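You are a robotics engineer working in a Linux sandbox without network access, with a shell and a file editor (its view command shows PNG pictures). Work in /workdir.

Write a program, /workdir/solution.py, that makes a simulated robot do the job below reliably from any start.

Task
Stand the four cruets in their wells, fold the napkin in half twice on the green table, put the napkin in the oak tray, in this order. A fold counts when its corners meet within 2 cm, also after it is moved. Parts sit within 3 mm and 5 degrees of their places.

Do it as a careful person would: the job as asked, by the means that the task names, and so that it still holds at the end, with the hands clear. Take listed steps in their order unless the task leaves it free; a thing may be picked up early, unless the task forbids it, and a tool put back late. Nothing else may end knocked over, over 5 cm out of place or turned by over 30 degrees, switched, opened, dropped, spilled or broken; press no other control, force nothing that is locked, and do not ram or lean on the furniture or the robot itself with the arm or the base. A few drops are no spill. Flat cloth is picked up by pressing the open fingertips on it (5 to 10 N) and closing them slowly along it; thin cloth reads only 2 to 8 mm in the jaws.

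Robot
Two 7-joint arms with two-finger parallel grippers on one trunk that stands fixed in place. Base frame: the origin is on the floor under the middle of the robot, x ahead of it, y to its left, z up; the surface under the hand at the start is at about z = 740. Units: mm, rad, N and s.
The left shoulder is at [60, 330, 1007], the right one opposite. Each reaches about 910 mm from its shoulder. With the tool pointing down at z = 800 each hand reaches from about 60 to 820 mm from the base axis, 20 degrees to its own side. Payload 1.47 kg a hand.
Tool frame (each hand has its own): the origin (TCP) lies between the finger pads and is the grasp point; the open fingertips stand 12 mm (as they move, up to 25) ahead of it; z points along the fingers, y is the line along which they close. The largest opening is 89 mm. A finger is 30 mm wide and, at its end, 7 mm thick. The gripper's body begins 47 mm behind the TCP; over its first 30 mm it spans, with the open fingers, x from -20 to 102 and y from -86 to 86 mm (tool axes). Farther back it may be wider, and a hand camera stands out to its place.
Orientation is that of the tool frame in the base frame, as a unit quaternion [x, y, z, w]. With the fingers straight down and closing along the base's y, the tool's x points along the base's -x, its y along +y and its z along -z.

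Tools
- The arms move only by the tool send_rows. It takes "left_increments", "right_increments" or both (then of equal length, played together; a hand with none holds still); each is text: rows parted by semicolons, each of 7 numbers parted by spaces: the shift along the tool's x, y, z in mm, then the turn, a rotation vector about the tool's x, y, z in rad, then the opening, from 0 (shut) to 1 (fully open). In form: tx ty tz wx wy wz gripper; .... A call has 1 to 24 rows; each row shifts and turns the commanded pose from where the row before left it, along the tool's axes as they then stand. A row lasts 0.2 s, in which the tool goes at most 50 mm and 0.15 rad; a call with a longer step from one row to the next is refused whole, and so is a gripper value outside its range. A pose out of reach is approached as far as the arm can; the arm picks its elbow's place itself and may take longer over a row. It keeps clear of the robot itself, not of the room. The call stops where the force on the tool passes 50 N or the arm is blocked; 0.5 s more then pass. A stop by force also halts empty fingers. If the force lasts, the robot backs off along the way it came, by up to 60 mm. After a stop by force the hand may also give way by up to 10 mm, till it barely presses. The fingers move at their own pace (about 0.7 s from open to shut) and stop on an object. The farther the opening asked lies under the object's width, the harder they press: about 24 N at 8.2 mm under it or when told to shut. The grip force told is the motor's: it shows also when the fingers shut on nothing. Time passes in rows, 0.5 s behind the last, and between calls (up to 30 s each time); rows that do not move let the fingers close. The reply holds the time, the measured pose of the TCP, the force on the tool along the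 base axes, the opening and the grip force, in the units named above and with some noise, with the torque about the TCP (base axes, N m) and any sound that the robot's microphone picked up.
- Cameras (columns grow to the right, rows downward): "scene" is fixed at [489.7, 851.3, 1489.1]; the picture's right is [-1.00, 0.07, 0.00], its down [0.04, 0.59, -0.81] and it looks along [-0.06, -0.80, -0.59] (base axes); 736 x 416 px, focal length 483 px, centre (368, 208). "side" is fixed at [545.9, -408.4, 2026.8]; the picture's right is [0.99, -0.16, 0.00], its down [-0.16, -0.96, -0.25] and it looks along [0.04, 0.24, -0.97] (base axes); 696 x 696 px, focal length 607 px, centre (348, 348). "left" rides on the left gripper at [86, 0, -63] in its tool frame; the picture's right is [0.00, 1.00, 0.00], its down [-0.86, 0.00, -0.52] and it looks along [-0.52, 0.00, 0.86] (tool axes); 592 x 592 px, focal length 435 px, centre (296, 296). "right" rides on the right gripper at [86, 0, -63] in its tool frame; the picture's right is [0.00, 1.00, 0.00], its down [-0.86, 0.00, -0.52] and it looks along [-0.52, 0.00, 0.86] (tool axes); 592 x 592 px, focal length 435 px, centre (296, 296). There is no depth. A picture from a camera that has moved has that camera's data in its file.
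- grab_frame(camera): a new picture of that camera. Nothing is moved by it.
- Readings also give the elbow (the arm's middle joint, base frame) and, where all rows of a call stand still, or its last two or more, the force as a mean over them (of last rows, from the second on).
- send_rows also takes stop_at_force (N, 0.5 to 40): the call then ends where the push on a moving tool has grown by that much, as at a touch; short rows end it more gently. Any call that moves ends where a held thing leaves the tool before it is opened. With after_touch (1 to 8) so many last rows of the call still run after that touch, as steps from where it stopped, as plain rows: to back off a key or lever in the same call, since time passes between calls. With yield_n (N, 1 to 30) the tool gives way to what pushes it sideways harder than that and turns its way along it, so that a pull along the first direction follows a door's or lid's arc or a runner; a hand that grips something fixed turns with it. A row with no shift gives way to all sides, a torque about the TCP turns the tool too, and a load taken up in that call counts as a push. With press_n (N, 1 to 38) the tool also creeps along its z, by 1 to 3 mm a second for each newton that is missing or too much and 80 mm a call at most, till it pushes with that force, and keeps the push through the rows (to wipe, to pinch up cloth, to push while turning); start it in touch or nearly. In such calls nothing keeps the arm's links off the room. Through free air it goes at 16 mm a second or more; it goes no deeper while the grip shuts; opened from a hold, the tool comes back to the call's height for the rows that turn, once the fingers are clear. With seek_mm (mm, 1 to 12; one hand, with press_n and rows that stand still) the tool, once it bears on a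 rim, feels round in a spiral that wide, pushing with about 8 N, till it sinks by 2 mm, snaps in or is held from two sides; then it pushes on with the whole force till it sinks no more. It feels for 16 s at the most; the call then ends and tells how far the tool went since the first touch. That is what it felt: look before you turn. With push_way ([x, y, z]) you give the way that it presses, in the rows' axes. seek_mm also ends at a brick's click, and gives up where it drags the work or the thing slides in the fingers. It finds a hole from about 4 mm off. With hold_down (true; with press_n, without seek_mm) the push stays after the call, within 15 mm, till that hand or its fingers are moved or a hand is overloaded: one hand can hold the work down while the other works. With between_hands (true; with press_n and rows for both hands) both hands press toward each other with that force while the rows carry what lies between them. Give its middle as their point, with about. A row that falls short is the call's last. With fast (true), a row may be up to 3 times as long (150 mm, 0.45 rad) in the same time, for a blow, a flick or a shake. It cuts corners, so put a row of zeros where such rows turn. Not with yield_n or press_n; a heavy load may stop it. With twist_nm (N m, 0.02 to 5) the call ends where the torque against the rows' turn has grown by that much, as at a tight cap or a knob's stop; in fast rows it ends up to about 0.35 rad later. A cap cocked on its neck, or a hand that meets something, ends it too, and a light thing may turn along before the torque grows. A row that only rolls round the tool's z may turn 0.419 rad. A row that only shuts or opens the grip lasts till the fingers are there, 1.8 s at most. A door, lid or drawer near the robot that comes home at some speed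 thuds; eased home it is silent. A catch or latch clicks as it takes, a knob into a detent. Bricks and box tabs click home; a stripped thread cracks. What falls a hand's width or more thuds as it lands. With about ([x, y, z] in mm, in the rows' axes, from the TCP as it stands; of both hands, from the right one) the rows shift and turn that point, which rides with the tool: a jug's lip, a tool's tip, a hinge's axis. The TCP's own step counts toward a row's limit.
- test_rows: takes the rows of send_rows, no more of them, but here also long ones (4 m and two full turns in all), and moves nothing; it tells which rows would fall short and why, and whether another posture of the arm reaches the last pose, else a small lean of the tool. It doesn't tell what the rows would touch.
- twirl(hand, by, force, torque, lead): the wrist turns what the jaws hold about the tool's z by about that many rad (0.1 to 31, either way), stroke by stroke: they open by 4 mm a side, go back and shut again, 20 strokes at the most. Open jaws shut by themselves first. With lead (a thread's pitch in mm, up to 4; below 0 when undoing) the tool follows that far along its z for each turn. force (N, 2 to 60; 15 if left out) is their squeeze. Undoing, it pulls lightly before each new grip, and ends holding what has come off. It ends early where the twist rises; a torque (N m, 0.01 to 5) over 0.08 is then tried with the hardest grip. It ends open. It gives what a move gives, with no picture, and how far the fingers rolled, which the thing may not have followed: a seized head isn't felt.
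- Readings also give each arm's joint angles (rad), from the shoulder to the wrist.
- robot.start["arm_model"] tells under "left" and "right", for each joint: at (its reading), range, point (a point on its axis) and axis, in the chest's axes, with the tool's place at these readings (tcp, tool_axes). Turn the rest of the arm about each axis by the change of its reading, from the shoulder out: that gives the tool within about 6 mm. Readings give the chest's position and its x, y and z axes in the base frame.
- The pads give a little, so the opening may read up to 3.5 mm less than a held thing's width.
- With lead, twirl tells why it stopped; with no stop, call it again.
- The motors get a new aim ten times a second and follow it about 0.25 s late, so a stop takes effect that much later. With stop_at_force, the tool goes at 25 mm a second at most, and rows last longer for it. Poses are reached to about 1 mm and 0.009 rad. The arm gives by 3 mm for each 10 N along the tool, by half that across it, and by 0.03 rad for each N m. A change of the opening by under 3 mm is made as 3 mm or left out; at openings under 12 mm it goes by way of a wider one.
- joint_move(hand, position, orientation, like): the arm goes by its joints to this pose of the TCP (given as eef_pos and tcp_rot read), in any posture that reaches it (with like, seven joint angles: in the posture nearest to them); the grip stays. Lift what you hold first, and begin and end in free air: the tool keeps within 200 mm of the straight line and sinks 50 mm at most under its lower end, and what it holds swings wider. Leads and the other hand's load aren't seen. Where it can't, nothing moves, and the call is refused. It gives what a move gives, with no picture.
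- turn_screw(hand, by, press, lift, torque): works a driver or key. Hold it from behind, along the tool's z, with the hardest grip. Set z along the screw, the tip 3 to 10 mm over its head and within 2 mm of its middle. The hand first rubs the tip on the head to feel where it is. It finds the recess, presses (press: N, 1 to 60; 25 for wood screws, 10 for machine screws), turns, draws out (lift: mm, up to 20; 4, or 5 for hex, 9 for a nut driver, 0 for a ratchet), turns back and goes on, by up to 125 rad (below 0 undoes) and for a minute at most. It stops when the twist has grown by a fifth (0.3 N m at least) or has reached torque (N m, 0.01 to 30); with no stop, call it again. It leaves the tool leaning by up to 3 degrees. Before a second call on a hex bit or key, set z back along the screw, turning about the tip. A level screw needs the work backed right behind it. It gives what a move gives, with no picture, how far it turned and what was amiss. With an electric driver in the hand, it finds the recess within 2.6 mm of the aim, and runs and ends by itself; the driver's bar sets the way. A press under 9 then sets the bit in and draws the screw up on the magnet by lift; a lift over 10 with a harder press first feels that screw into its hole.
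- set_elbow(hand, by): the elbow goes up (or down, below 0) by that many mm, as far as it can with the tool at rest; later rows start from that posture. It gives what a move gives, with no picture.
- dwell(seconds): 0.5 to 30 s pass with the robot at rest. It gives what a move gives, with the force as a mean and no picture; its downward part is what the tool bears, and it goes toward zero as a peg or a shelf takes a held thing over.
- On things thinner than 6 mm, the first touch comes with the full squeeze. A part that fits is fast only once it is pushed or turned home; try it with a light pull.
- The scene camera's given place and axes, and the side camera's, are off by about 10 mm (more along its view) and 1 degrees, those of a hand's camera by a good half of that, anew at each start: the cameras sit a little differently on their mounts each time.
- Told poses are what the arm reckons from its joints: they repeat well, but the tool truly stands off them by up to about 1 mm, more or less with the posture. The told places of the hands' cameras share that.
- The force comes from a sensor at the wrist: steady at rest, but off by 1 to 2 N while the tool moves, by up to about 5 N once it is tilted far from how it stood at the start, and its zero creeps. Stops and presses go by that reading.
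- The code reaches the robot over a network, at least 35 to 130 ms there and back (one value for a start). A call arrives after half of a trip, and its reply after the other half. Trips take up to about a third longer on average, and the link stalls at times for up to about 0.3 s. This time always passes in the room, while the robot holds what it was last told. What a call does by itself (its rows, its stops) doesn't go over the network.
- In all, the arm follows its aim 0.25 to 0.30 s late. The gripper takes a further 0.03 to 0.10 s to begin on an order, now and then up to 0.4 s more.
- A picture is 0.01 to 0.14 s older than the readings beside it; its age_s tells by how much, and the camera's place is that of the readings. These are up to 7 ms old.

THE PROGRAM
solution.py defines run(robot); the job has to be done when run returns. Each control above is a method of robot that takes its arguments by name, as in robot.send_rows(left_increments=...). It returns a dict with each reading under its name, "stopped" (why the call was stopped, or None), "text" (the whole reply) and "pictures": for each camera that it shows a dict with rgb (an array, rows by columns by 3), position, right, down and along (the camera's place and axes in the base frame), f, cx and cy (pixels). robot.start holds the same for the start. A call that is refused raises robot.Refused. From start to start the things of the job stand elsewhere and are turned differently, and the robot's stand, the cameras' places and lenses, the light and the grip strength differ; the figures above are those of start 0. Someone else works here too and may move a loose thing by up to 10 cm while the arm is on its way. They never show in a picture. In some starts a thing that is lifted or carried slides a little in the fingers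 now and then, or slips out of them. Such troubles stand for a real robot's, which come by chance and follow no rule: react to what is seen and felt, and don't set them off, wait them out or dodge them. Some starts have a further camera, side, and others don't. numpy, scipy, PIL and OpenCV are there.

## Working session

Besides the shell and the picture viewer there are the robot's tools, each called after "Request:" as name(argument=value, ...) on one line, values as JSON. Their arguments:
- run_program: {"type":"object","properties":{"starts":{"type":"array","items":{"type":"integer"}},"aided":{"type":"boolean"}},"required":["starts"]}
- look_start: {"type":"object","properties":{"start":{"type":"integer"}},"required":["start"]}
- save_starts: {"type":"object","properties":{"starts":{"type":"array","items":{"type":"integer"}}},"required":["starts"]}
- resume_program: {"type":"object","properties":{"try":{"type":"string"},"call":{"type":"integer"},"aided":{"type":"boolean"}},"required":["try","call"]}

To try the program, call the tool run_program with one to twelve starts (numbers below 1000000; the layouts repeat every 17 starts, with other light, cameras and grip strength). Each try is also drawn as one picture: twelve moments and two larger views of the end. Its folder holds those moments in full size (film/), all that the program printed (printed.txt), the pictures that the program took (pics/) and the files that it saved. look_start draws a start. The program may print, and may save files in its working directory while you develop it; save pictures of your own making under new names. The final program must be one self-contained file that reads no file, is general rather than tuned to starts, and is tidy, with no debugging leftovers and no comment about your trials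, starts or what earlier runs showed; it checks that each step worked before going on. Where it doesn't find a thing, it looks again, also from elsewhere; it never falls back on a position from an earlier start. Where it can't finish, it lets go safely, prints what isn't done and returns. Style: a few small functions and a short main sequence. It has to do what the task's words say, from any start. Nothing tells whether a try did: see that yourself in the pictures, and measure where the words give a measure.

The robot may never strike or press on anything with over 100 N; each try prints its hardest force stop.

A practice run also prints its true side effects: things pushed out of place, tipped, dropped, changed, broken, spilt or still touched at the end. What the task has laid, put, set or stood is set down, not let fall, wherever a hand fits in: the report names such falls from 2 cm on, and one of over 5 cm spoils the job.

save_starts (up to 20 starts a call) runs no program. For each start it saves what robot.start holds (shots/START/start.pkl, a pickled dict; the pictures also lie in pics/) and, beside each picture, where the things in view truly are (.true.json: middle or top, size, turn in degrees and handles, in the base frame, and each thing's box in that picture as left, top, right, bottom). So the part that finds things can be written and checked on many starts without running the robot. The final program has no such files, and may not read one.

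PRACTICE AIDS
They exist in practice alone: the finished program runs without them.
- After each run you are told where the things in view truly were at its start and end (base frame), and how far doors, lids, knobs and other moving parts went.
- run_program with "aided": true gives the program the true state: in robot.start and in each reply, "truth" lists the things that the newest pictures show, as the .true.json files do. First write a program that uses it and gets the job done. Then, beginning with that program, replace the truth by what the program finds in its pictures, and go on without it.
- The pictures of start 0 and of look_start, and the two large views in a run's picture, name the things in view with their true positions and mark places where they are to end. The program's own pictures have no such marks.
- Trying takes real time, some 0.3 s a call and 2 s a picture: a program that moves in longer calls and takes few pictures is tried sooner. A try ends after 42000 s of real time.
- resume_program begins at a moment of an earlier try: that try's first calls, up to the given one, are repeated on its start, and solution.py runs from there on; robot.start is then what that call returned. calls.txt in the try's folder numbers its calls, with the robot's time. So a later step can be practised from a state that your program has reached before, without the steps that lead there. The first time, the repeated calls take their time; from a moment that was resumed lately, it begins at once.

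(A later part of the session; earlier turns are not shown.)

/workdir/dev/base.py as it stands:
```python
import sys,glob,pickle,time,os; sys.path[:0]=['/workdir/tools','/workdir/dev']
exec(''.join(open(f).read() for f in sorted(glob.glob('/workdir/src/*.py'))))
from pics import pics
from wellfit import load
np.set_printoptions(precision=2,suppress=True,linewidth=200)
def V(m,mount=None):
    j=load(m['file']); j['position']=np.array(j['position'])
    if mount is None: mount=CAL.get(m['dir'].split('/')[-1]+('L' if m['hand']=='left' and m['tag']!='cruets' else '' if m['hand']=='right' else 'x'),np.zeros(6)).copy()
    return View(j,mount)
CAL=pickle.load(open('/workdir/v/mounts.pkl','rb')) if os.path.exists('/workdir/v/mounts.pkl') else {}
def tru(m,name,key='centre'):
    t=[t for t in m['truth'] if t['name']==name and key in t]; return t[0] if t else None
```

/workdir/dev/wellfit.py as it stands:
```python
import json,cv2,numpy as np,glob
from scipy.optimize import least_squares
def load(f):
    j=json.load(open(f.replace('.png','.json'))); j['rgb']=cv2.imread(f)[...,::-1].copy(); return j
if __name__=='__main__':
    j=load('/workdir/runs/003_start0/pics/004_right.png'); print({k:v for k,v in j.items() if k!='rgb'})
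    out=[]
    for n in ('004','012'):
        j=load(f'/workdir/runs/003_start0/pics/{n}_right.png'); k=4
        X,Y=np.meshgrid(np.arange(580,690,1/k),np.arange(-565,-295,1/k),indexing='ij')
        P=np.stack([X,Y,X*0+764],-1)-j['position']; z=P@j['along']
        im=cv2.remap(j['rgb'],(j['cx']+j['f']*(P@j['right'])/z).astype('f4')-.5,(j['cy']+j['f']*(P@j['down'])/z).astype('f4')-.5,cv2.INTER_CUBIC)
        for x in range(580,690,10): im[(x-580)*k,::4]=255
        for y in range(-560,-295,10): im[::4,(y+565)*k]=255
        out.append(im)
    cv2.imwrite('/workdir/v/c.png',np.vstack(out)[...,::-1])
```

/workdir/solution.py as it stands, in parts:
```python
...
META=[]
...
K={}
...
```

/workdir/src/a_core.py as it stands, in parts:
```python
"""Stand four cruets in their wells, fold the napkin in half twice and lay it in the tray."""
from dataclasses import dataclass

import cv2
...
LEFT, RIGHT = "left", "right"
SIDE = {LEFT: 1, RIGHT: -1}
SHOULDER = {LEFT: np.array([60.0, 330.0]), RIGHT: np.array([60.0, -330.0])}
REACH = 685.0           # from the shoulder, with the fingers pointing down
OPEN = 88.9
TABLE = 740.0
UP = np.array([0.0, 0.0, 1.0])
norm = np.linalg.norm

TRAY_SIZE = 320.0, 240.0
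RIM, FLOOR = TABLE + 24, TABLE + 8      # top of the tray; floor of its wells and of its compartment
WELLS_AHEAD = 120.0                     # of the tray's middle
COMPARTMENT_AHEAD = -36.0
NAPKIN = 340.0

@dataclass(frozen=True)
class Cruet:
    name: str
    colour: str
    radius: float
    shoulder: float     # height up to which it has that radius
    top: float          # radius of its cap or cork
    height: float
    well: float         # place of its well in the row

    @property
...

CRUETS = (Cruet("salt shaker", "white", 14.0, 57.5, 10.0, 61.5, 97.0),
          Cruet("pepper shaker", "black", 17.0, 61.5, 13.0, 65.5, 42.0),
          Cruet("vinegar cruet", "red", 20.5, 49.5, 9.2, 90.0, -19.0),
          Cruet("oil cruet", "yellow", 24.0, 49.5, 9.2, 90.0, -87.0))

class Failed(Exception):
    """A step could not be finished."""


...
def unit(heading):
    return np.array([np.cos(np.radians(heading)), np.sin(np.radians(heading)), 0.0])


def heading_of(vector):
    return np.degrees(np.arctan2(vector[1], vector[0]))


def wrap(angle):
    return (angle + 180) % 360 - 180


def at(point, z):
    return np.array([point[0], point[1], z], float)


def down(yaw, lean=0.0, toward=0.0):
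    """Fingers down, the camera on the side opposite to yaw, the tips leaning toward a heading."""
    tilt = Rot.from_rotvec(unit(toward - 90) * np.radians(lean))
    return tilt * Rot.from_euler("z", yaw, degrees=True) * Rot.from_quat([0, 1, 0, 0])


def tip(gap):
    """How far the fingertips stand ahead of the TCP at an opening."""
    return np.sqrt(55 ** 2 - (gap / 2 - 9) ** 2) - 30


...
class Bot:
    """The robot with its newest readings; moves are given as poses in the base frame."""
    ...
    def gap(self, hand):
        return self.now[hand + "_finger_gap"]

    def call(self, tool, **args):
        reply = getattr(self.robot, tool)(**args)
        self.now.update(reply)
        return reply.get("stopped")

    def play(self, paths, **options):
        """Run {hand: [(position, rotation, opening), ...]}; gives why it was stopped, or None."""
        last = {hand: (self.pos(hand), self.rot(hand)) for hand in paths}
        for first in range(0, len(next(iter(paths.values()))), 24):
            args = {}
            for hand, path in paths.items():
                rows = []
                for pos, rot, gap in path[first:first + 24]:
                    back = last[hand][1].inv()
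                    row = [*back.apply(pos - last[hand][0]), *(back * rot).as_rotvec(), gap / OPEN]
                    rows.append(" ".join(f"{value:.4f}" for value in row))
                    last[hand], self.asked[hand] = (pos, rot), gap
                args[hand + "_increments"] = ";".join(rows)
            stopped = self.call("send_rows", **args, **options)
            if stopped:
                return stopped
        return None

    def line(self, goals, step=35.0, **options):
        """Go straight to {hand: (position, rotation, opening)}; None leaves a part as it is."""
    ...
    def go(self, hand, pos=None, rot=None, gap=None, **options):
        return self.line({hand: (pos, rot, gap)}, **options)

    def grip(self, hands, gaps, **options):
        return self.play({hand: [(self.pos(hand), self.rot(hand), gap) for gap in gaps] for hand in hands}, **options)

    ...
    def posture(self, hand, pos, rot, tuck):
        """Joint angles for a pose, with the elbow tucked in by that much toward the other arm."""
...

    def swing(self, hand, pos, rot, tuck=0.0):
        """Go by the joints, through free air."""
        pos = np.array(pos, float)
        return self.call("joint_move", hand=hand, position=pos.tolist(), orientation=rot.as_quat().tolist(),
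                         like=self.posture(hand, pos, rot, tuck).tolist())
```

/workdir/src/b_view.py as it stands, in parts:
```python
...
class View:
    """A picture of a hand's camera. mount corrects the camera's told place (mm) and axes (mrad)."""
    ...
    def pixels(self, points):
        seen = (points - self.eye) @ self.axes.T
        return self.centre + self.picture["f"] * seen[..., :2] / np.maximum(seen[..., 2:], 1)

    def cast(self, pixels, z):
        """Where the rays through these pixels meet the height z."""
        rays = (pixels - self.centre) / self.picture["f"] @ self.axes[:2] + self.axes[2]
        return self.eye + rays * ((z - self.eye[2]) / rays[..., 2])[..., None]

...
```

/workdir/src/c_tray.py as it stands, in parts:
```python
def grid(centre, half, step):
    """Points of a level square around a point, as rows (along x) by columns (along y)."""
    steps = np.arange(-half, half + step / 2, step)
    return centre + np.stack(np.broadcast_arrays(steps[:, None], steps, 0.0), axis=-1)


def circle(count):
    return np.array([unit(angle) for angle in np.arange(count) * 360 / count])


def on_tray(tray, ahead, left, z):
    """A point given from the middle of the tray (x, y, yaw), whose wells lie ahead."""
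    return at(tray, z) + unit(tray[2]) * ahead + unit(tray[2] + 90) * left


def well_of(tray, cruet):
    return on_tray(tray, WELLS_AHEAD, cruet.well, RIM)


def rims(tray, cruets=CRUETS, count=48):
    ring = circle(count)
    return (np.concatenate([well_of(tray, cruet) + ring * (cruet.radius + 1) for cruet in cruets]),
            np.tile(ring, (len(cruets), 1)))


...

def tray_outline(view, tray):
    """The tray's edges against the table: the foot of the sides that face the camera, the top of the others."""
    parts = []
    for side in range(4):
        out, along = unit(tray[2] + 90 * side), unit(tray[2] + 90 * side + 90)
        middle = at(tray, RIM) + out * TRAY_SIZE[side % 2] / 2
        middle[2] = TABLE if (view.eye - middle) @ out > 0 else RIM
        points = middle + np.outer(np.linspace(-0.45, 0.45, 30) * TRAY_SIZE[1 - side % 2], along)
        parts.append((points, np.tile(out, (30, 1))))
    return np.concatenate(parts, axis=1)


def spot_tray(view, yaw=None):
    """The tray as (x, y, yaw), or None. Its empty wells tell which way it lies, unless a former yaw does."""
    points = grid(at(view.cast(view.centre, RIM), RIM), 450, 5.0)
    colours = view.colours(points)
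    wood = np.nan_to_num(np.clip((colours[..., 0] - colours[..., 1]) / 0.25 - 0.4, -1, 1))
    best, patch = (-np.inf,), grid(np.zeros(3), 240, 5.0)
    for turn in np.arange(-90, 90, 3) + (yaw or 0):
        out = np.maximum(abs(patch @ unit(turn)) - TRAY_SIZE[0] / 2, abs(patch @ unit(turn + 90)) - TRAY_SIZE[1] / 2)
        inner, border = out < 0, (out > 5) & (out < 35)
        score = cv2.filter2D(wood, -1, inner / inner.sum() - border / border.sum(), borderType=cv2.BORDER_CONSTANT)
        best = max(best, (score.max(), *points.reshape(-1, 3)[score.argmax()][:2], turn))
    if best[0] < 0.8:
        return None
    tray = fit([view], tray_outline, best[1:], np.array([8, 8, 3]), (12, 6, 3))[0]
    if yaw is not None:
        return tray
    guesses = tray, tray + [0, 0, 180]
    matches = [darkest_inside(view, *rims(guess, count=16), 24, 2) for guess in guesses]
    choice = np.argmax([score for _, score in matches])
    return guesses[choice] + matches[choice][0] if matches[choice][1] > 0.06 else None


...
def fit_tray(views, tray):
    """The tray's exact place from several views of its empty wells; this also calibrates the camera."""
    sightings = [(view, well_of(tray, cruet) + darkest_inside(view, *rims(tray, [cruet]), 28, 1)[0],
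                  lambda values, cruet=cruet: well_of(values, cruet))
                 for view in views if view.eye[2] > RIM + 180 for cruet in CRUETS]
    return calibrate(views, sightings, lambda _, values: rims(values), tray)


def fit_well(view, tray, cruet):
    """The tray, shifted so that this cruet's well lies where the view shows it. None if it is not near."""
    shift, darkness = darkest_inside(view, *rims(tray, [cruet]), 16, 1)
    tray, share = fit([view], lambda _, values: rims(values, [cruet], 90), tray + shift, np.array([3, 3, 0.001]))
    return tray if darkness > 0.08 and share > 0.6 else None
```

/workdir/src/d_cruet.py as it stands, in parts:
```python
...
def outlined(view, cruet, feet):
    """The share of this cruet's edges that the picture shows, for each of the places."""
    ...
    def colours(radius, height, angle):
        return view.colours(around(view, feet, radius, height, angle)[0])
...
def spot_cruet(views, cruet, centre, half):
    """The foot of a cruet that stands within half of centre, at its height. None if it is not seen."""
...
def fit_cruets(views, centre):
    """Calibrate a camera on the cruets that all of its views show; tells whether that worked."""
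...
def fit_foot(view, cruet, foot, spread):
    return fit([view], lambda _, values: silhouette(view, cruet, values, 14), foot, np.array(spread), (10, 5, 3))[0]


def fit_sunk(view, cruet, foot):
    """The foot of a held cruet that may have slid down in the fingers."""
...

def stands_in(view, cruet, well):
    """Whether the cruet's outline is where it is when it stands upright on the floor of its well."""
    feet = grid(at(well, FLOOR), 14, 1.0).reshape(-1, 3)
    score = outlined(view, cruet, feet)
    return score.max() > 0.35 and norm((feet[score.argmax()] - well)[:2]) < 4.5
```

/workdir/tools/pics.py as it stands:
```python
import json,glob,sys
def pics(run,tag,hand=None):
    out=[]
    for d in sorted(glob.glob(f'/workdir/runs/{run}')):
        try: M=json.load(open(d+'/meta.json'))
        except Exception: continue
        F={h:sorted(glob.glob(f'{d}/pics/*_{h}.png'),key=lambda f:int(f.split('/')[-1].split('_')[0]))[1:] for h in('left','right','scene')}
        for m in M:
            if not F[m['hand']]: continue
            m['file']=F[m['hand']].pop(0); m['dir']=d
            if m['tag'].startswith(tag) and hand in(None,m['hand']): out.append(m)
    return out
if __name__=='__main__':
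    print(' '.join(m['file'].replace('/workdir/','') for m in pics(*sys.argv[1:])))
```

```bash
cd /workdir && python3 - <<'E'
s=open('src/a_core.py').read()
s=s.replace('from dataclasses import dataclass\n','from dataclasses import dataclass, field, replace\n')
s=s.replace('''class Failed(Exception):''','''@dataclass
class Scene:
    """What has been seen of the things of the job."""
    tray: np.ndarray = None                     # x, y, yaw
    feet: dict = field(default_factory=dict)    # of the cruets that wait their turn
    table: object = None                        # a view of the table between the arms
    napkin: np.ndarray = None                   # corners of its outline


class Failed(Exception):''')
s=s.replace('''Cruet("salt shaker", "white", 14.0, 57.5, 10.0, 61.5, 97.0)''','''Cruet("salt shaker", "white", 14.0, 58.0, 10.0, 62.0, 97.0)''')
s=s.replace('''17.0, 61.5, 13.0, 65.5''','''17.0, 62.0, 13.0, 66.0''').replace('9.2, 90.0','9.1, 90.5')
s=s.replace('''    def play(self''','''    def look(self, hand):
        self.call("grab_frame", camera=hand)
        return View(self.now["pictures"][hand], self.mount[hand])

    def play(self''')
a=s.index('    def swing(')
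s=s[:a]+'''    def swing(self, hand, pos, rot, tuck=0.0):
        """Go by the joints, above all that stands on the table."""
        if self.pos(hand)[2] < ALOFT - 15:
            self.go(hand, at(self.pos(hand), ALOFT))
        pos = np.array(pos, float)
        return self.call("joint_move", hand=hand, position=pos.tolist(), orientation=rot.as_quat().tolist(),
                         like=self.posture(hand, pos, rot, tuck).tolist())

    def park(self, hand):
        """Get this hand out of the other one's way."""
        pos, yaw, tuck = PARK[hand]
        if SIDE[hand] * (self.pos(hand)[1] - pos[1]) < -10 or self.pos(hand)[2] < ALOFT - 15:
            self.swing(hand, pos, down(yaw), tuck)

    def look_from(self, hand, pos, yaw, tuck=0.0):
        self.park(OTHER[hand])
        self.swing(hand, pos, down(yaw), tuck)
        return self.look(hand)
'''
s=s.replace('''SHOULDER = {''','''OTHER = {LEFT: RIGHT, RIGHT: LEFT}
SHOULDER = {''')
s=s.replace('''TABLE = 740.0
''','''TABLE = 740.0
ALOFT = TABLE + 175     # at this height a hand and its load clear all that stands on the table
PARK = {LEFT: ((380, 560, 1020), 90, 0), RIGHT: ((485, -230, 1080), -90, 80)}      # place, yaw, tuck
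''')
open('src/a_core.py','w').write(s)

s=open('src/c_tray.py').read()
a=s.index('def tray_outline'); b=s.index('    tray = fit([view], tray_outline')
s=s[:a]+'''def spot_rectangle(view, feature, size, z, yaws):
    """The rectangle in which feature(colours) stands out most from its border: how much, and (x, y, yaw)."""
    points, patch = grid(at(view.cast(view.centre, z), z), 450, 5.0), grid(np.zeros(3), 280, 5.0)
    values, best = np.nan_to_num(feature(view.colours(points))), (-np.inf,)
    for yaw in yaws:
        out = np.maximum(abs(patch @ unit(yaw)) - size[0] / 2, abs(patch @ unit(yaw + 90)) - size[1] / 2)
        inner, border = out < 0, (out > 5) & (out < 35)
        score = cv2.filter2D(values, -1, inner / inner.sum() - border / border.sum(), borderType=cv2.BORDER_CONSTANT)
        best = max(best, (score.max(), *points.reshape(-1, 3)[score.argmax()][:2], yaw))
    return best[0], np.array(best[1:])


'''+s[a:s.index('def spot_tray')]+'''def spot_tray(view, yaw=None):
    """The tray as (x, y, yaw), or None. Its empty wells tell which way it lies, unless a former yaw does."""
    def wood(colours):
        return np.clip((colours[..., 0] - colours[..., 1]) / 0.25 - 0.4, -1, 1)
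    score, tray = spot_rectangle(view, wood, TRAY_SIZE, RIM, np.arange(-90, 90, 3) + (yaw or 0))
    if score < 0.8:
        return None
'''+s[b:].replace('best[1:], np.array([8','tray, np.array([8')
s=s.replace('''def rims(''','''def ground_at(tray, point):
    """The height of what a thing at this point stands on."""
    offset = at(point, 0) - at(tray, 0)
    inside = all(abs(offset @ unit(tray[2] + 90 * side)) < TRAY_SIZE[side] / 2 for side in (0, 1))
    return FLOOR if inside else TABLE


def rims(''')
open('src/c_tray.py','w').write(s)

s=open('src/d_cruet.py').read()
a=s.index('def stands_in')
s=s[:a]+'''def stands_in(view, cruet, well, tolerance):
    """Whether what shows above the well is this cruet, upright and sunk to the floor."""
    sunk = RIM - FLOOR - 2
    feet = grid(at(well, FLOOR + sunk), 14, 1.0).reshape(-1, 3)
    score = outlined(view, replace(cruet, shoulder=cruet.shoulder - sunk, height=cruet.height - sunk), feet)
    return score.max() > 0.45 and norm((feet[score.argmax()] - well)[:2]) < tolerance
'''
open('src/d_cruet.py','w').write(s)
E
cat > src/e_cloth.py <<'E'


def cloth_outline(corners, z):
    """Points along the sides of a four-cornered piece of cloth, and their normals."""
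    corners = np.c_[np.reshape(corners, (4, 2)), np.full(4, z)]
    sides = np.roll(corners, -1, axis=0) - corners
    points = corners[:, None] + sides[:, None] * np.linspace(0.04, 0.96, 30)[:, None]
    return points.reshape(-1, 3), np.repeat(np.cross(sides, UP) / norm(sides, axis=1, keepdims=True), 30, axis=0)


def spot_cloth(view, size, z):
    """Corners (far right, far left, near left, near right) of blue cloth of about this size, or None;
    and the share of the straight lines between them that its edges follow."""
    def blue(colours):
        return np.clip(1.3 * colours[..., 2] - colours[..., 1] - 0.3 * np.median(view.image[..., 2]), -0.4, 0.3)
    score, (*middle, yaw) = spot_rectangle(view, blue, size, z, np.arange(-45, 45, 3))
    if score < 0.12:
        return None, 0.0
    guess = [middle + (unit(yaw) * size[0] * ahead + unit(yaw + 90) * size[1] * left)[:2] / 2
             for ahead, left in ((1, -1), (1, 1), (-1, 1), (-1, -1))]
    corners, share = fit([view], lambda _, values: cloth_outline(values, z), np.ravel(guess), 12.0, (14, 8, 4, 3))
    return np.c_[corners.reshape(4, 2), np.full(4, z)], share


def lengths(corners):
    """Of the far, left, near and right side."""
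    return norm(np.roll(corners, -1, axis=0) - corners, axis=1)
E
cat > src/f_cruet_steps.py <<'E'


# ---------------------------------------------------------------- the cruets

GRASP = 50.0            # height of the grip above a cruet's foot
WELL_TUCK = 190.0       # keeps the right elbow off the wall behind the tray
TRAY_LOOKOUTS = (485, -230, 1080), (560, -130, 1100), (450, -60, 1120)
CRUET_LOOKOUTS = ((LEFT, (500, 100, 1120), 90), (LEFT, (500, 400, 1100), 270), (LEFT, (330, 180, 1120), 90),
                  (RIGHT, (500, 100, 1120), -90), (RIGHT, (485, -230, 1080), -90))


def find_tray(bot, scene):
    """Look for the tray from high up; gives the view that shows it."""
    known = scene.tray is not None
    for pos in ([on_tray(scene.tray, 70, 100, 1080)] if known else []) + list(TRAY_LOOKOUTS):
        view = bot.look_from(RIGHT, pos, -90, 80)
        tray = spot_tray(view, scene.tray[2] if known else None)
        if tray is not None:
            scene.tray = tray
            return view
    raise Failed("the tray is not to be seen")


def measure_tray(bot, scene):
    """Circle the empty wells with the right hand's camera."""
    for _ in range(3):
        find_tray(bot, scene)
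        yaw, views = scene.tray[2], []
        bot.swing(RIGHT, on_tray(scene.tray, WELLS_AHEAD, 30, 930), down(yaw - 90), WELL_TUCK)
        for ahead, left, z, turn in ((0, 30, 930, -90), (-30, 0, 930, -180), (0, -30, 930, -260), (0, 30, 840, -260),
                                     (0, 0, 840, -175), (0, 0, 840, -90)):
            bot.go(RIGHT, on_tray(scene.tray, WELLS_AHEAD + ahead, left, z), down(yaw + turn))
            views.append(bot.look(RIGHT))
        tray = fit_tray(views, scene.tray)
        if tray is not None:
            scene.tray = tray
            return
    raise Failed("the wells are not to be made out")


def note_cruets(scene, views, cruets):
    for cruet in cruets:
        foot = spot_cruet(views, cruet, at(views[0].cast(views[0].centre, TABLE), TABLE), 330)
        if foot is not None:
            scene.feet[cruet] = at(foot, ground_at(scene.tray, foot))


def survey_cruets(bot, scene):
    """See the cruets from both sides with the left hand's camera, which calibrates it too."""
    views = [bot.look_from(*lookout) for lookout in CRUET_LOOKOUTS[:2]]
    fit_cruets(views, at(np.mean([view.eye for view in views], axis=0), TABLE))
    note_cruets(scene, views, CRUETS)
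    scene.table = views[0]


def find_cruet(bot, scene, cruet):
    for lookout in CRUET_LOOKOUTS:
        if cruet not in scene.feet:
            note_cruets(scene, [bot.look_from(*lookout)], [cruet])
    if cruet not in scene.feet:
        raise Failed(f"the {cruet.name} is not to be seen standing anywhere")


def distance(hand, points):
    return norm(points[..., :2] - SHOULDER[hand], axis=-1)


def grasp_rotation(hand, foot, cruet, others):
    """Fingers and camera clear of the other cruets; leaning outward where the arm is at full stretch."""
    bearing, beyond = heading_of(foot[:2] - SHOULDER[hand]), distance(hand, foot) - REACH
    rolls = np.arange(-40, 41, 10) if beyond > 0 else np.arange(-130, 101, 10)

    def cost(yaw):
        needed = [unit(yaw + side) * (cruet.radius + out) for side in (-90, 90) for out in (0, 30)]
        needed += [-unit(yaw) * out for out in (40, 80)]
        room = min([norm((foot + point - other)[:2]) for point in needed for other in others] + [75])
        return abs(wrap(yaw - (bearing + 180 if hand == LEFT else 270))) / 90 - room / 5
    yaw = min(bearing + 180 + SIDE[hand] * rolls, key=cost)
    return down(yaw, beyond / 3 + 8 if beyond > 0 else 0, yaw + 180)


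def holds(bot, hand, cruet):
    return abs(bot.gap(hand) - 2 * cruet.radius) < 4


def take(bot, scene, cruet, hand):
    """Grip a standing cruet; gives its foot in the tool's frame, or None if it is not where it was."""
    foot, width = scene.feet.pop(cruet), 2 * cruet.radius
    bot.park(OTHER[hand])
    rot = grasp_rotation(hand, foot, cruet, scene.feet.values())
    bot.swing(hand, at(foot, ALOFT + 15), rot, 60 * (hand == RIGHT))
    for height, half in ((122, 50), (250, 130)):
        bot.go(hand, foot + UP * height, rot, width + 26)
        seen = spot_cruet([bot.look(hand)], cruet, foot, half)
        if seen is not None:
            break
    if seen is None or height > 200 or norm(seen - foot) > 20:
        if seen is not None:
            scene.feet[cruet] = at(seen, ground_at(scene.tray, seen))
        return None
    bot.go(hand, seen + UP * 115, rot)
    if not bot.go(hand, seen + UP * GRASP, rot, stop_at_force=6):
        seen = spot_cruet([bot.look(hand)], cruet, seen, 18)
        if seen is not None:
            bot.go(hand, seen + UP * GRASP, rot)
            bot.grip([hand], [width + 4, 0])
            if holds(bot, hand, cruet):
                return bot.rot(hand).inv().apply(fit_foot(bot.look(hand), cruet, seen, [3, 3, 0.01]) - bot.pos(hand))
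            bot.grip([hand], [width + 26])
    bot.go(hand, at(bot.pos(hand), ALOFT))
    scene.feet[cruet] = foot
    return None


def carry(bot, scene, cruet, hand, goal, rot):
    """Take the held cruet to above a point, as low as the others allow; tells whether it is still held."""
    start = bot.pos(hand)
    way = np.linspace(start, goal, 50)[:, :2]
    crowded = any(norm(way - other[:2], axis=1).min() < 75 for other in scene.feet.values())
    z = ALOFT if crowded else start[2] + 25
    return not (bot.go(hand, at(start, z)) or bot.go(hand, at(goal, z), rot, step=30)) and holds(bot, hand, cruet)


def relay_spot(scene, foot):
    """An even, free place that both hands reach, not far from foot."""
    spots = grid(np.array([450, 300, TABLE]), 200, 10.0).reshape(-1, 3)
    spots = spots[(distance(RIGHT, spots) < REACH - 15) & (distance(LEFT, spots) > 280)]
    rings = np.concatenate([circle(12) * radius for radius in (10, 25, 45)])
    uneven = np.nan_to_num(scene.table.colours(spots[:, None] + rings).std(axis=1).max(axis=1), nan=1)
    crowding = sum(np.maximum(0, 90 - norm(spots - other, axis=1)) for other in scene.feet.values())
    return spots[np.argmin(norm(spots - foot, axis=1) + 3000 * uneven + 100 * crowding)]


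def relay(bot, scene, cruet, hold):
    """The left hand sets its cruet down where the right hand reaches it."""
    foot = bot.pos(LEFT) + bot.rot(LEFT).apply(hold)
    spot = relay_spot(scene, foot)
    turn = heading_of(spot[:2] - SHOULDER[LEFT]) - heading_of(foot[:2] - SHOULDER[LEFT])
    if carry(bot, scene, cruet, LEFT, spot, Rot.from_euler("z", turn, degrees=True) * bot.rot(LEFT)):
        bot.go(LEFT, spot + UP * (GRASP + 20))
        bot.go(LEFT, spot + UP * (GRASP - 6), stop_at_force=4, step=3)
        scene.feet[cruet] = spot
    bot.grip([LEFT], [2 * cruet.radius + 24])


def sink(bot, well, lead):
    """Lower the held cruet, whose foot lies lead from the TCP, into the well; tells whether it went in."""
    def above_floor():
        return (bot.pos(RIGHT) + lead)[2] - FLOOR
    for _ in range(2):
        bot.go(RIGHT, well - lead + UP * 14)
    bot.go(RIGHT, at(well, FLOOR - 8) - lead, stop_at_force=5, step=3)
    if above_floor() > 11:
        bot.grip([RIGHT], [0] * 3, press_n=10, seek_mm=5)
    elif above_floor() > 3:
        bot.grip([RIGHT], [0] * 4, press_n=12)
    return above_floor() < 11


def insert(bot, scene, cruet, hold):
    """The right hand stands its cruet in the well; tells whether it is seen to stand there."""
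    rot, seated = down(scene.tray[2] - 90), False
    if carry(bot, scene, cruet, RIGHT, on_tray(scene.tray, WELLS_AHEAD, 260, TABLE), rot):
        for _ in range(4):
            bot.swing(RIGHT, at(well_of(scene.tray, cruet), ALOFT - 10), down(scene.tray[2] - 90), WELL_TUCK)
            if not holds(bot, RIGHT, cruet):
                break
            view = bot.look(RIGHT)
            tray = fit_well(view, scene.tray, cruet)
            if tray is None:
                find_tray(bot, scene)
                continue
            scene.tray = tray
            foot = fit_sunk(view, cruet, bot.pos(RIGHT) + bot.rot(RIGHT).apply(hold))
            seated = sink(bot, well_of(tray, cruet), foot - bot.pos(RIGHT))
            if seated:
                break
        else:
            raise Failed(f"the {cruet.name} does not go into its well")
    bot.grip([RIGHT], [2 * cruet.radius + 16])
    bot.go(RIGHT, at(bot.pos(RIGHT), ALOFT))
    return seated and stands_in(bot.look(RIGHT), cruet, well_of(scene.tray, cruet), 6)


def stand_cruet(bot, scene, cruet):
    for _ in range(10):
        find_cruet(bot, scene, cruet)
        hand = RIGHT if distance(RIGHT, scene.feet[cruet]) <= REACH else LEFT
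        hold = take(bot, scene, cruet, hand)
        if hold is not None and hand == LEFT:
            relay(bot, scene, cruet, hold)
        elif hold is not None and insert(bot, scene, cruet, hold):
            return
    raise Failed(f"the {cruet.name} could not be brought to its well")


def stand_cruets(bot, scene):
    measure_tray(bot, scene)
    survey_cruets(bot, scene)
    waiting = CRUETS
    for _ in range(3):
        for cruet in waiting:
            stand_cruet(bot, scene, cruet)
        bot.grip([RIGHT], [OPEN])
        view = find_tray(bot, scene)
        waiting = [cruet for cruet in CRUETS if not stands_in(view, cruet, well_of(scene.tray, cruet), 9)]
        if not waiting:
            return
    raise Failed(f"the {waiting[0].name} does not stay in its well")
E
cat > src/g_cloth_steps.py <<'E'


# ---------------------------------------------------------------- the napkin

WHOLE, STRIP, PACK = (NAPKIN, NAPKIN), (NAPKIN / 2, NAPKIN), (NAPKIN / 2, NAPKIN / 2)
FOLDING_PLACE = np.array([570.0, 10.0])     # of the first crease: there both hands reach all of the strip


def find_napkin(bot, scene, size, guess):
    """Look at the napkin from the robot's side, until it lies in the middle of the view."""
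    guesses = [guess, guess + [0, 170, 0], guess - [0, 170, 0], guess + [120, 0, 0]]
    for _ in range(6):
        middle = guesses.pop(0)
        view = bot.look_from(RIGHT, at(middle - [130, 0, 0], 1120), 0)
        corners, share = spot_cloth(view, size, TABLE + 2)
        if corners is not None and norm((corners.mean(axis=0) - middle)[:2]) < 50:
            scene.napkin = corners
            return share
        if corners is not None:
            guesses.insert(0, corners.mean(axis=0))
        if not guesses:
            break
    raise Failed("the napkin is not to be seen")


def squeeze(bot, hands):
    """Fingers that bear on the table may stop short of their full force: let them take hold anew."""
    for _ in range(4):
        weak = [hand for hand in hands if bot.now[hand + "_grasp_force"] < 15]
        if weak:
            bot.play({hand: [(bot.pos(hand), bot.rot(hand), gap) for gap in (bot.gap(hand) + 5, 0, 0)] for hand in weak})


def pinch(bot, spots, opening, force, rows):
    """Press the open fingertips on the cloth and close them along it.

    spots is {hand: (point, rotation, how far the hand shifts while it closes)}."""
    def place(hand, gap):
        point, _, shift = spots[hand]
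        return point + shift * (1 - gap / opening) + UP * tip(gap)
    for above in (40, 3):
        bot.line({hand: (place(hand, opening) + UP * above, spots[hand][1], opening) for hand in spots}, step=25)
    bot.grip(spots, [opening] * 3, press_n=force)
    bot.play({hand: [(bot.pos(hand) + place(hand, gap) - place(hand, opening) + [0.1 * (-1) ** row, 0, 0],
                      bot.rot(hand), gap) for row, gap in enumerate([*np.linspace(opening, 0, rows + 1)[1:], 0])]
              for hand in spots}, press_n=force)
    squeeze(bot, spots)


def pinch_up(bot, spots, opening, force, rows, least):
    """Pinch until each hand holds at least that thickness of cloth; a second pinch gathers what the first left."""
    for _ in range(3):
        pinch(bot, spots, opening, force, rows)
        spots, opening = {hand: (bot.pos(hand) * [1, 1, 0] + UP * point[2], rot, 0 * shift)
                          for hand, (point, rot, shift) in spots.items() if not least <= bot.gap(hand) < 9}, 40
        if not spots:
            return
        bot.line({hand: (bot.pos(hand) + UP * 8, None, opening) for hand in spots})
    raise Failed("the fingers get no hold of the napkin")


def lay(bot, ends, yaws, heading, lean):
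    """Lift the cloth by its middle line so that it hangs doubled, draw it down on the table and let go."""
    paths = {hand: [] for hand in ends}
    for t in np.linspace(0, 1, 13):
        ahead, height = (np.interp(t, [0, 0.4, 0.92, 1], way) for way in ([-235, -135, -14, 0], [162, 140, 15, 10]))
        for hand, end in ends.items():
            rot = down(yaws[hand], lean * max(0, t - 0.3) / 0.7, heading + 180)
            paths[hand].append((at(end, TABLE + height) + unit(heading) * ahead - rot.apply([0, 0, 25]), rot, 0))
    bot.line({hand: (bot.pos(hand) + UP * 176, None, None) for hand in ends}, step=30)
    bot.line({hand: (path[0][0] + UP * 14, path[0][1], None) for hand, path in paths.items()}, step=30)
    bot.play(paths)
    bot.line({hand: (bot.pos(hand) + UP * 3, None, 24) for hand in ends})
    bot.line({hand: (bot.pos(hand) + UP * 60 + unit(heading) * 35, None, None) for hand in ends}, step=30)
    bot.line({hand: (at(bot.pos(hand), ALOFT), None, OPEN) for hand in ends})


def check_fold(bot, scene, size, middle):
    """Where the corners do not meet, the outline is larger than half of what it was, or crooked."""
    share = find_napkin(bot, scene, size, middle)
    if share < 0.5 or np.abs(lengths(scene.napkin) - np.tile(size[::-1], 2)).max() > 30:
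        raise Failed("the corners of the napkin do not meet")


def fold_once(bot, scene):
    find_napkin(bot, scene, WHOLE, on_tray(scene.tray, 20, 360, TABLE))
    far_right, far_left, near_left, near_right = scene.napkin
    yaw = heading_of(far_right + far_left - near_left - near_right)
    points = {LEFT: at((far_left + near_left) / 2 - unit(yaw + 90) * 24, TABLE),
              RIGHT: at((far_right + near_right) / 2 + unit(yaw + 90) * 24, TABLE)}
    spots = {hand: (points[hand], down(yaw + 90 * SIDE[hand]), np.zeros(3)) for hand in SIDE}
    for hand in (RIGHT, LEFT):
        bot.swing(hand, at(points[hand], ALOFT), spots[hand][1])
    pinch_up(bot, spots, 46, 6, 10, 1.0)
    crease = at(np.maximum(FOLDING_PLACE, scene.tray[:2] + [30, 330]), TABLE)
    half = norm(points[LEFT] - points[RIGHT]) / 2 + 2
    lay(bot, {hand: crease + unit(90 * SIDE[hand]) * half for hand in SIDE}, {LEFT: 90, RIGHT: -90}, 0, 25)
    check_fold(bot, scene, STRIP, crease - [65, 0, 0])


def fold_again(bot, scene):
    far_right, far_left, near_left, near_right = scene.napkin
    yaw = heading_of(far_left + near_left - far_right - near_right) - 90
    middle = scene.napkin.mean(axis=0)
    middle += unit(yaw) * (83 - (middle - (near_left + near_right) / 2) @ unit(yaw))
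    yaws = {LEFT: 180, RIGHT: 0}
    spots = {hand: (middle + unit(yaw) * 67 * SIDE[hand], down(yaw + yaws[hand]), np.zeros(3)) for hand in SIDE}
    bot.swing(LEFT, spots[LEFT][0] + [30, 200, 190], spots[LEFT][1], -180)
    bot.swing(RIGHT, spots[RIGHT][0] + UP * 130, spots[RIGHT][1], -35)
    bot.go(LEFT, spots[LEFT][0] + UP * 130)
    pinch_up(bot, spots, 50, 19, 3, 2.4)
    lay(bot, {hand: middle + [68 * SIDE[hand], -40, 0] for hand in SIDE}, yaws, -90, 15)
    bot.go(LEFT, bot.pos(LEFT) + [0, 350, 30])
    check_fold(bot, scene, PACK, middle + [0, 30, 0])


def put_in_tray(bot, scene):
    """Draw the folded napkin by its last crease over the rim and into the compartment."""
    find_tray(bot, scene)
    far_right, far_left, near_left, near_right = scene.napkin
    inward = unit(heading_of(far_right - near_right) + 90)
    point, rot = at((far_right + near_right) / 2 + inward * 5, TABLE + 4), down(heading_of(inward) + 90)
    bot.swing(RIGHT, at(point, ALOFT), rot, 120)
    pinch_up(bot, {RIGHT: (point, rot, inward * 25)}, 50, 12, 10, 2.6)
    bot.go(RIGHT, at(bot.pos(RIGHT) - inward * 10, TABLE + 50), step=20)
    for left, z in ((190, TABLE + 90), (60, TABLE + 90), (-62, TABLE + 50)):
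        bot.go(RIGHT, on_tray(scene.tray, COMPARTMENT_AHEAD, left, z), down(scene.tray[2] + 180), step=20)
    onward = unit(scene.tray[2] - 90)
    bot.go(RIGHT, bot.pos(RIGHT) + onward * 10, None, 30, step=5)
    bot.go(RIGHT, bot.pos(RIGHT) + onward * 15 + UP * 40, step=10)
    bot.go(RIGHT, on_tray(scene.tray, 20, 100, ALOFT), None, OPEN, step=30)
    corners, _ = spot_cloth(find_tray(bot, scene), PACK, FLOOR + 4)
    if corners is None or norm(corners.mean(axis=0) - on_tray(scene.tray, COMPARTMENT_AHEAD, 0, FLOOR)) > 35:
        raise Failed("the napkin does not lie in the compartment")


# ---------------------------------------------------------------- the job

STEPS = ((stand_cruets, "stand the cruets in their wells"), (fold_once, "fold the napkin in half"),
         (fold_again, "fold it in half again"), (put_in_tray, "put it in the tray"))


def let_go(bot):
    """Set down what the hands may hold, and lift them clear."""
    for hand in SIDE:
        if bot.asked[hand] == 0 and bot.gap(hand) > 1:
            bot.go(hand, at(bot.pos(hand), TABLE + 35), stop_at_force=5)
        bot.grip([hand], [min(OPEN, bot.gap(hand) + 20)])
        bot.go(hand, at(bot.pos(hand), max(ALOFT, bot.pos(hand)[2])))


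def run(robot):
    bot, scene = Bot(robot), Scene()
    for index, (step, _) in enumerate(STEPS):
        try:
            step(bot, scene)
        except (Failed, robot.Refused) as trouble:
            let_go(bot)
            print(f"Stopped: {trouble}. Not done: {'; '.join(name for _, name in STEPS[index:])}.")
            return
    print("The cruets stand in their wells and the folded napkin lies in the tray.")
E
cat > dev/log.py <<'E'


# ======== dev
import time, os, json, sys, traceback
_out=open('log.txt','w'); _print=print
def print(*a): _print(*a,file=_out,flush=True)
np.set_printoptions(precision=1,suppress=True,linewidth=200)
_calls=[0]; _T0=time.time(); _truth=[None]; META=[]; K={}; _B=[None]; _stack=[]; _minel=[0]
def startno(): return int(os.getcwd().split('start')[-1].split('_')[0])
_call=Bot.call
def _logged(self,tool,**args):
    _B[0]=self
    try: st=_call(self,tool,**args)
    except Exception as e:
        _calls[0]+=1; print('  #',_calls[0],'REFUSED',tool,str(e)[:200]); raise
    _calls[0]+=1; r=self.now
    if tool=='grab_frame':
        h=args['camera']; _truth[0]=r.get('truth')
        for t in _truth[0] or []:
            if 'centre' in t: K[t['name']]=t
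        META.append(dict(call=_calls[0],hand=h,tag='/'.join(_stack),pos=r[h+'_eef_pos'],rot=r[h+'_tcp_rot'],gap=self.gap(h),truth=_truth[0],mount=self.mount[h].tolist())); json.dump(META,open('meta.json','w'))
    else:
        ex=[l[:110] for l in r['text'].split('\n') if not l.startswith(('left_','right_','chest','time_s','head pan')) and 'joints allow' not in l and 'stops so far' not in l and not('as much as was asked' in l and _stack[-1] in('sink','relay'))]
        if ex: print('  #',_calls[0],r.get('time_s'),_stack[-1:],ex)
        _print(_calls[0],r['time_s'],_stack[-1:],tool,*['%s %s F %s gap %s %s el %s q %s'%(h[0],r[h+'_eef_pos'],r[h+'_force'],r[h+'_finger_gap'],r[h+'_grasp_force'],[int(x) for x in r[h+'_elbow']],[round(x,1) for x in r[h+'_joint angles']]) for h in SIDE if h+'_increments' in args or args.get('hand')==h],file=_all,flush=True)
    return st
_all=open('all.txt','w')
Bot.call=_logged
def _nap():
    t=K.get('napkin')
    if not t: return ''
    c=np.array(t['own_corners']); d=lambda i,j:norm(c[i]-c[j])
    return 'TRUE pairs %.0f %.0f all %.0f top %.0f %s'%(d(0,3),d(1,2),max(d(i,j) for i in range(4) for j in range(4)),t['top_z'],c[:,:2].astype(int).tolist())
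def _cr(c):
    t=K.get(c.name); return None if t is None else (np.array(t['centre'])-UP*c.height/2).round(1),t and t['tilt']
def _watch(name,report=None):
    if name not in globals(): return
    f=globals()[name]
    def g(*a,**k):
        _stack.append(name+''.join(':'+x.name[:3] for x in a if isinstance(x,Cruet)) if name!='sink' and name!='relay' else name)
        try: r=f(*a,**k)
        finally: _stack.pop()
        if report:
            try: print('%d t%.0f'%(_calls[0],_B[0].now['time_s']),name,*report(r,*a))
            except Exception as e: print('report',name,repr(e))
        return r
    globals()[name]=g
def _tray(s): return s.tray.round(1), K.get('oak tray') and (s.tray-np.r_[K['oak tray']['centre'][:2],K['oak tray']['yaw']+90]).round(1)
_watch('find_tray',lambda r,b,s:_tray(s)); _watch('measure_tray',lambda r,b,s:(*_tray(s),b.mount[RIGHT]))
_watch('survey_cruets',lambda r,b,s:(b.mount[LEFT],*[(c.name[:3],(s.feet[c]-(_cr(c)[0] if c.name in K else 0))[:2].round(1).tolist()) for c in s.feet]))
_watch('note_cruets',lambda r,s,v,cs:[(c.name[:3],s.feet[c][:2].round().tolist() if c in s.feet else None) for c in cs])
_watch('take',lambda r,b,s,c,h:(c.name[:3],h,r,b.pos(h),b.gap(h),*_cr(c)))
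_watch('relay',lambda r,b,s,c,h:(s.feet.get(c),b.pos(LEFT)))
_watch('sink',lambda r,b,w,l:(r,'lead',l,'z %.1f'%((b.pos(RIGHT)+l)[2]-FLOOR),'xy',(b.pos(RIGHT)+l-w)[:2],'el',b.now['right_elbow']))
_watch('insert',lambda r,b,s,c,h:(c.name[:3],r,*(((_cr(c)[0]-well_of(np.r_[K['oak tray']['centre'][:2],K['oak tray']['yaw']+90],c)),_cr(c)[1]) if c.name in K else ())))
_watch('stands_in',lambda r,v,c,w,t:(c.name[:3],r) if not r or t>8 else (c.name[:3],))
_watch('spot_cloth',lambda r,v,s,z:(None,) if r[0] is None else (r[0][:,:2].round().astype(int).tolist(),lengths(r[0]).round(),'%.2f'%r[1],_nap()))
_watch('pinch',lambda r,b,sp,*a:[(h,b.gap(h),b.now[h+'_grasp_force']) for h in sp])
for _n in('carry','find_cruet','lay','find_napkin','stand_cruets','fold_once','fold_again','put_in_tray','let_go','squeeze'): _watch(_n)
STEPS=tuple((globals()[f.__name__],n) for f,n in STEPS)
_run=run
def run(robot):
    try: _run(robot)
    except Exception: print(traceback.format_exc())
    print('END real %.0f'%(time.time()-_T0),'t',_B[0].now['time_s'],_nap())
E
cat > tools/build.sh <<'E'
#!/bin/bash
cd /workdir; cat src/*.py > solution.py; for f in "$@"; do cat dev/$f.py >> solution.py; done; python3 -m py_compile solution.py && wc -l solution.py
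E
chmod +x tools/build.sh; tools/build.sh log; python3 -m pyflakes solution.py 2>&1 | head
cat > dev/t_nap.py <<'E'
exec(open('/workdir/dev/base.py').read())
for m in pics('012_*','napkin'):
    t0=time.time(); c,s=spot_cloth(V(m),WHOLE,TABLE+2); t=np.array(tru(m,'napkin')['own_corners'])
    print(m['dir'][-4:],(c-t)[:,:2].round().astype(int).tolist(),'%.2f %.1fs'%(s,time.time()-t0))
for d in sorted(glob.glob('/workdir/runs/012_*')):
    run=d.split('/')[-1]; v=V(pics(run,'tray')[1]); t=spot_tray(v,0.0)
    print(run[-4:],[int(stands_in(v,c,well_of(t,c),9)) for c in CRUETS],[[int(stands_in(V(pics(run,'placed '+c.name)[0]),c,well_of(t,c),tol)) for c in CRUETS] for tol in (3,6)])
E
python3 dev/t_nap.py
```

```text
946 solution.py
python3.13: No module named pyflakes
1700 [[-1, 3], [1, -9], [-1, 0], [-1, -1]] 0.84 0.2s
1701 [[0, 1], [3, -9], [2, 2], [-2, 1]] 0.85 0.2s
1702 [[1, 0], [3, 2], [2, 0], [0, -2]] 0.65 0.1s
1703 [[0, 3], [5, -9], [0, 2], [0, 1]] 0.84 0.1s
1704 [[0, 0], [5, -8], [1, 0], [0, -1]] 0.81 0.2s
1705 [[1, -2], [4, -12], [2, 1], [-2, -2]] 0.83 0.2s
1706 [[2, 0], [5, 0], [6, -15], [2, 0]] 0.68 0.2s
1707 [[0, -2], [3, -11], [1, 0], [-1, -2]] 0.82 0.2s
1709 [[2, 0], [4, -12], [3, 0], [2, -1]] 0.80 0.2s
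1710 [[-1, 1], [4, -8], [1, 2], [-2, 0]] 0.82 0.2s
1712 [[1, 0], [5, -11], [2, 2], [-1, 0]] 0.87 0.2s
1716 [[2, -2], [5, -15], [3, -7], [0, -3]] 0.68 0.1s
1700 [1, 0, 0, 0] [[0, 0, 1, 1], [0, 0, 1, 1]]
1701 [1, 1, 1, 1] [[1, 1, 0, 1], [1, 1, 1, 1]]
1702 [1, 1, 1, 1] [[1, 1, 1, 1], [1, 1, 1, 1]]
1703 [1, 1, 1, 0] [[1, 0, 1, 1], [1, 1, 1, 1]]
1704 [1, 1, 1, 1] [[1, 1, 1, 1], [1, 1, 1, 1]]
1705 [1, 1, 1, 1] [[0, 0, 0, 1], [1, 1, 1, 1]]
1706 [1, 1, 1, 1] [[1, 1, 1, 0], [1, 1, 1, 1]]
1707 [1, 1, 1, 0] [[1, 1, 1, 1], [1, 1, 1, 1]]
1709 [1, 1, 1, 1] [[1, 1, 1, 1], [1, 1, 1, 1]]
1710 [1, 1, 1, 1] [[1, 1, 1, 0], [1, 1, 1, 1]]
1712 [1, 1, 1, 0] [[0, 0, 0, 0], [0, 0, 0, 0]]
1716 [1, 1, 1, 1] [[1, 1, 1, 1], [1, 1, 1, 1]]
```

```bash
cd /workdir && cat > dev/t_ov2.py <<'E'
exec(open('/workdir/dev/base.py').read())
ims=[]
for run in ('012_start1705','012_start1710','012_start1704'):
    m=pics(run,'napkin')[0]; v=V(m); im=cv2.imread(m['file']); c,s=spot_cloth(v,WHOLE,TABLE+2)
    for p in v.pixels(cloth_outline(c[:,:2],742)[0]): cv2.circle(im,tuple(int(x+.5) for x in p),1,(0,0,255),-1)
    for p in v.pixels(np.array(tru(m,'napkin')['own_corners'])): cv2.circle(im,tuple(int(x+.5) for x in p),2,(0,255,255),-1)
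    ims.append(im)
cv2.imwrite('v/a.png',np.hstack(ims))
E
python3 dev/t_ov2.py
```

```text
(no output)
```

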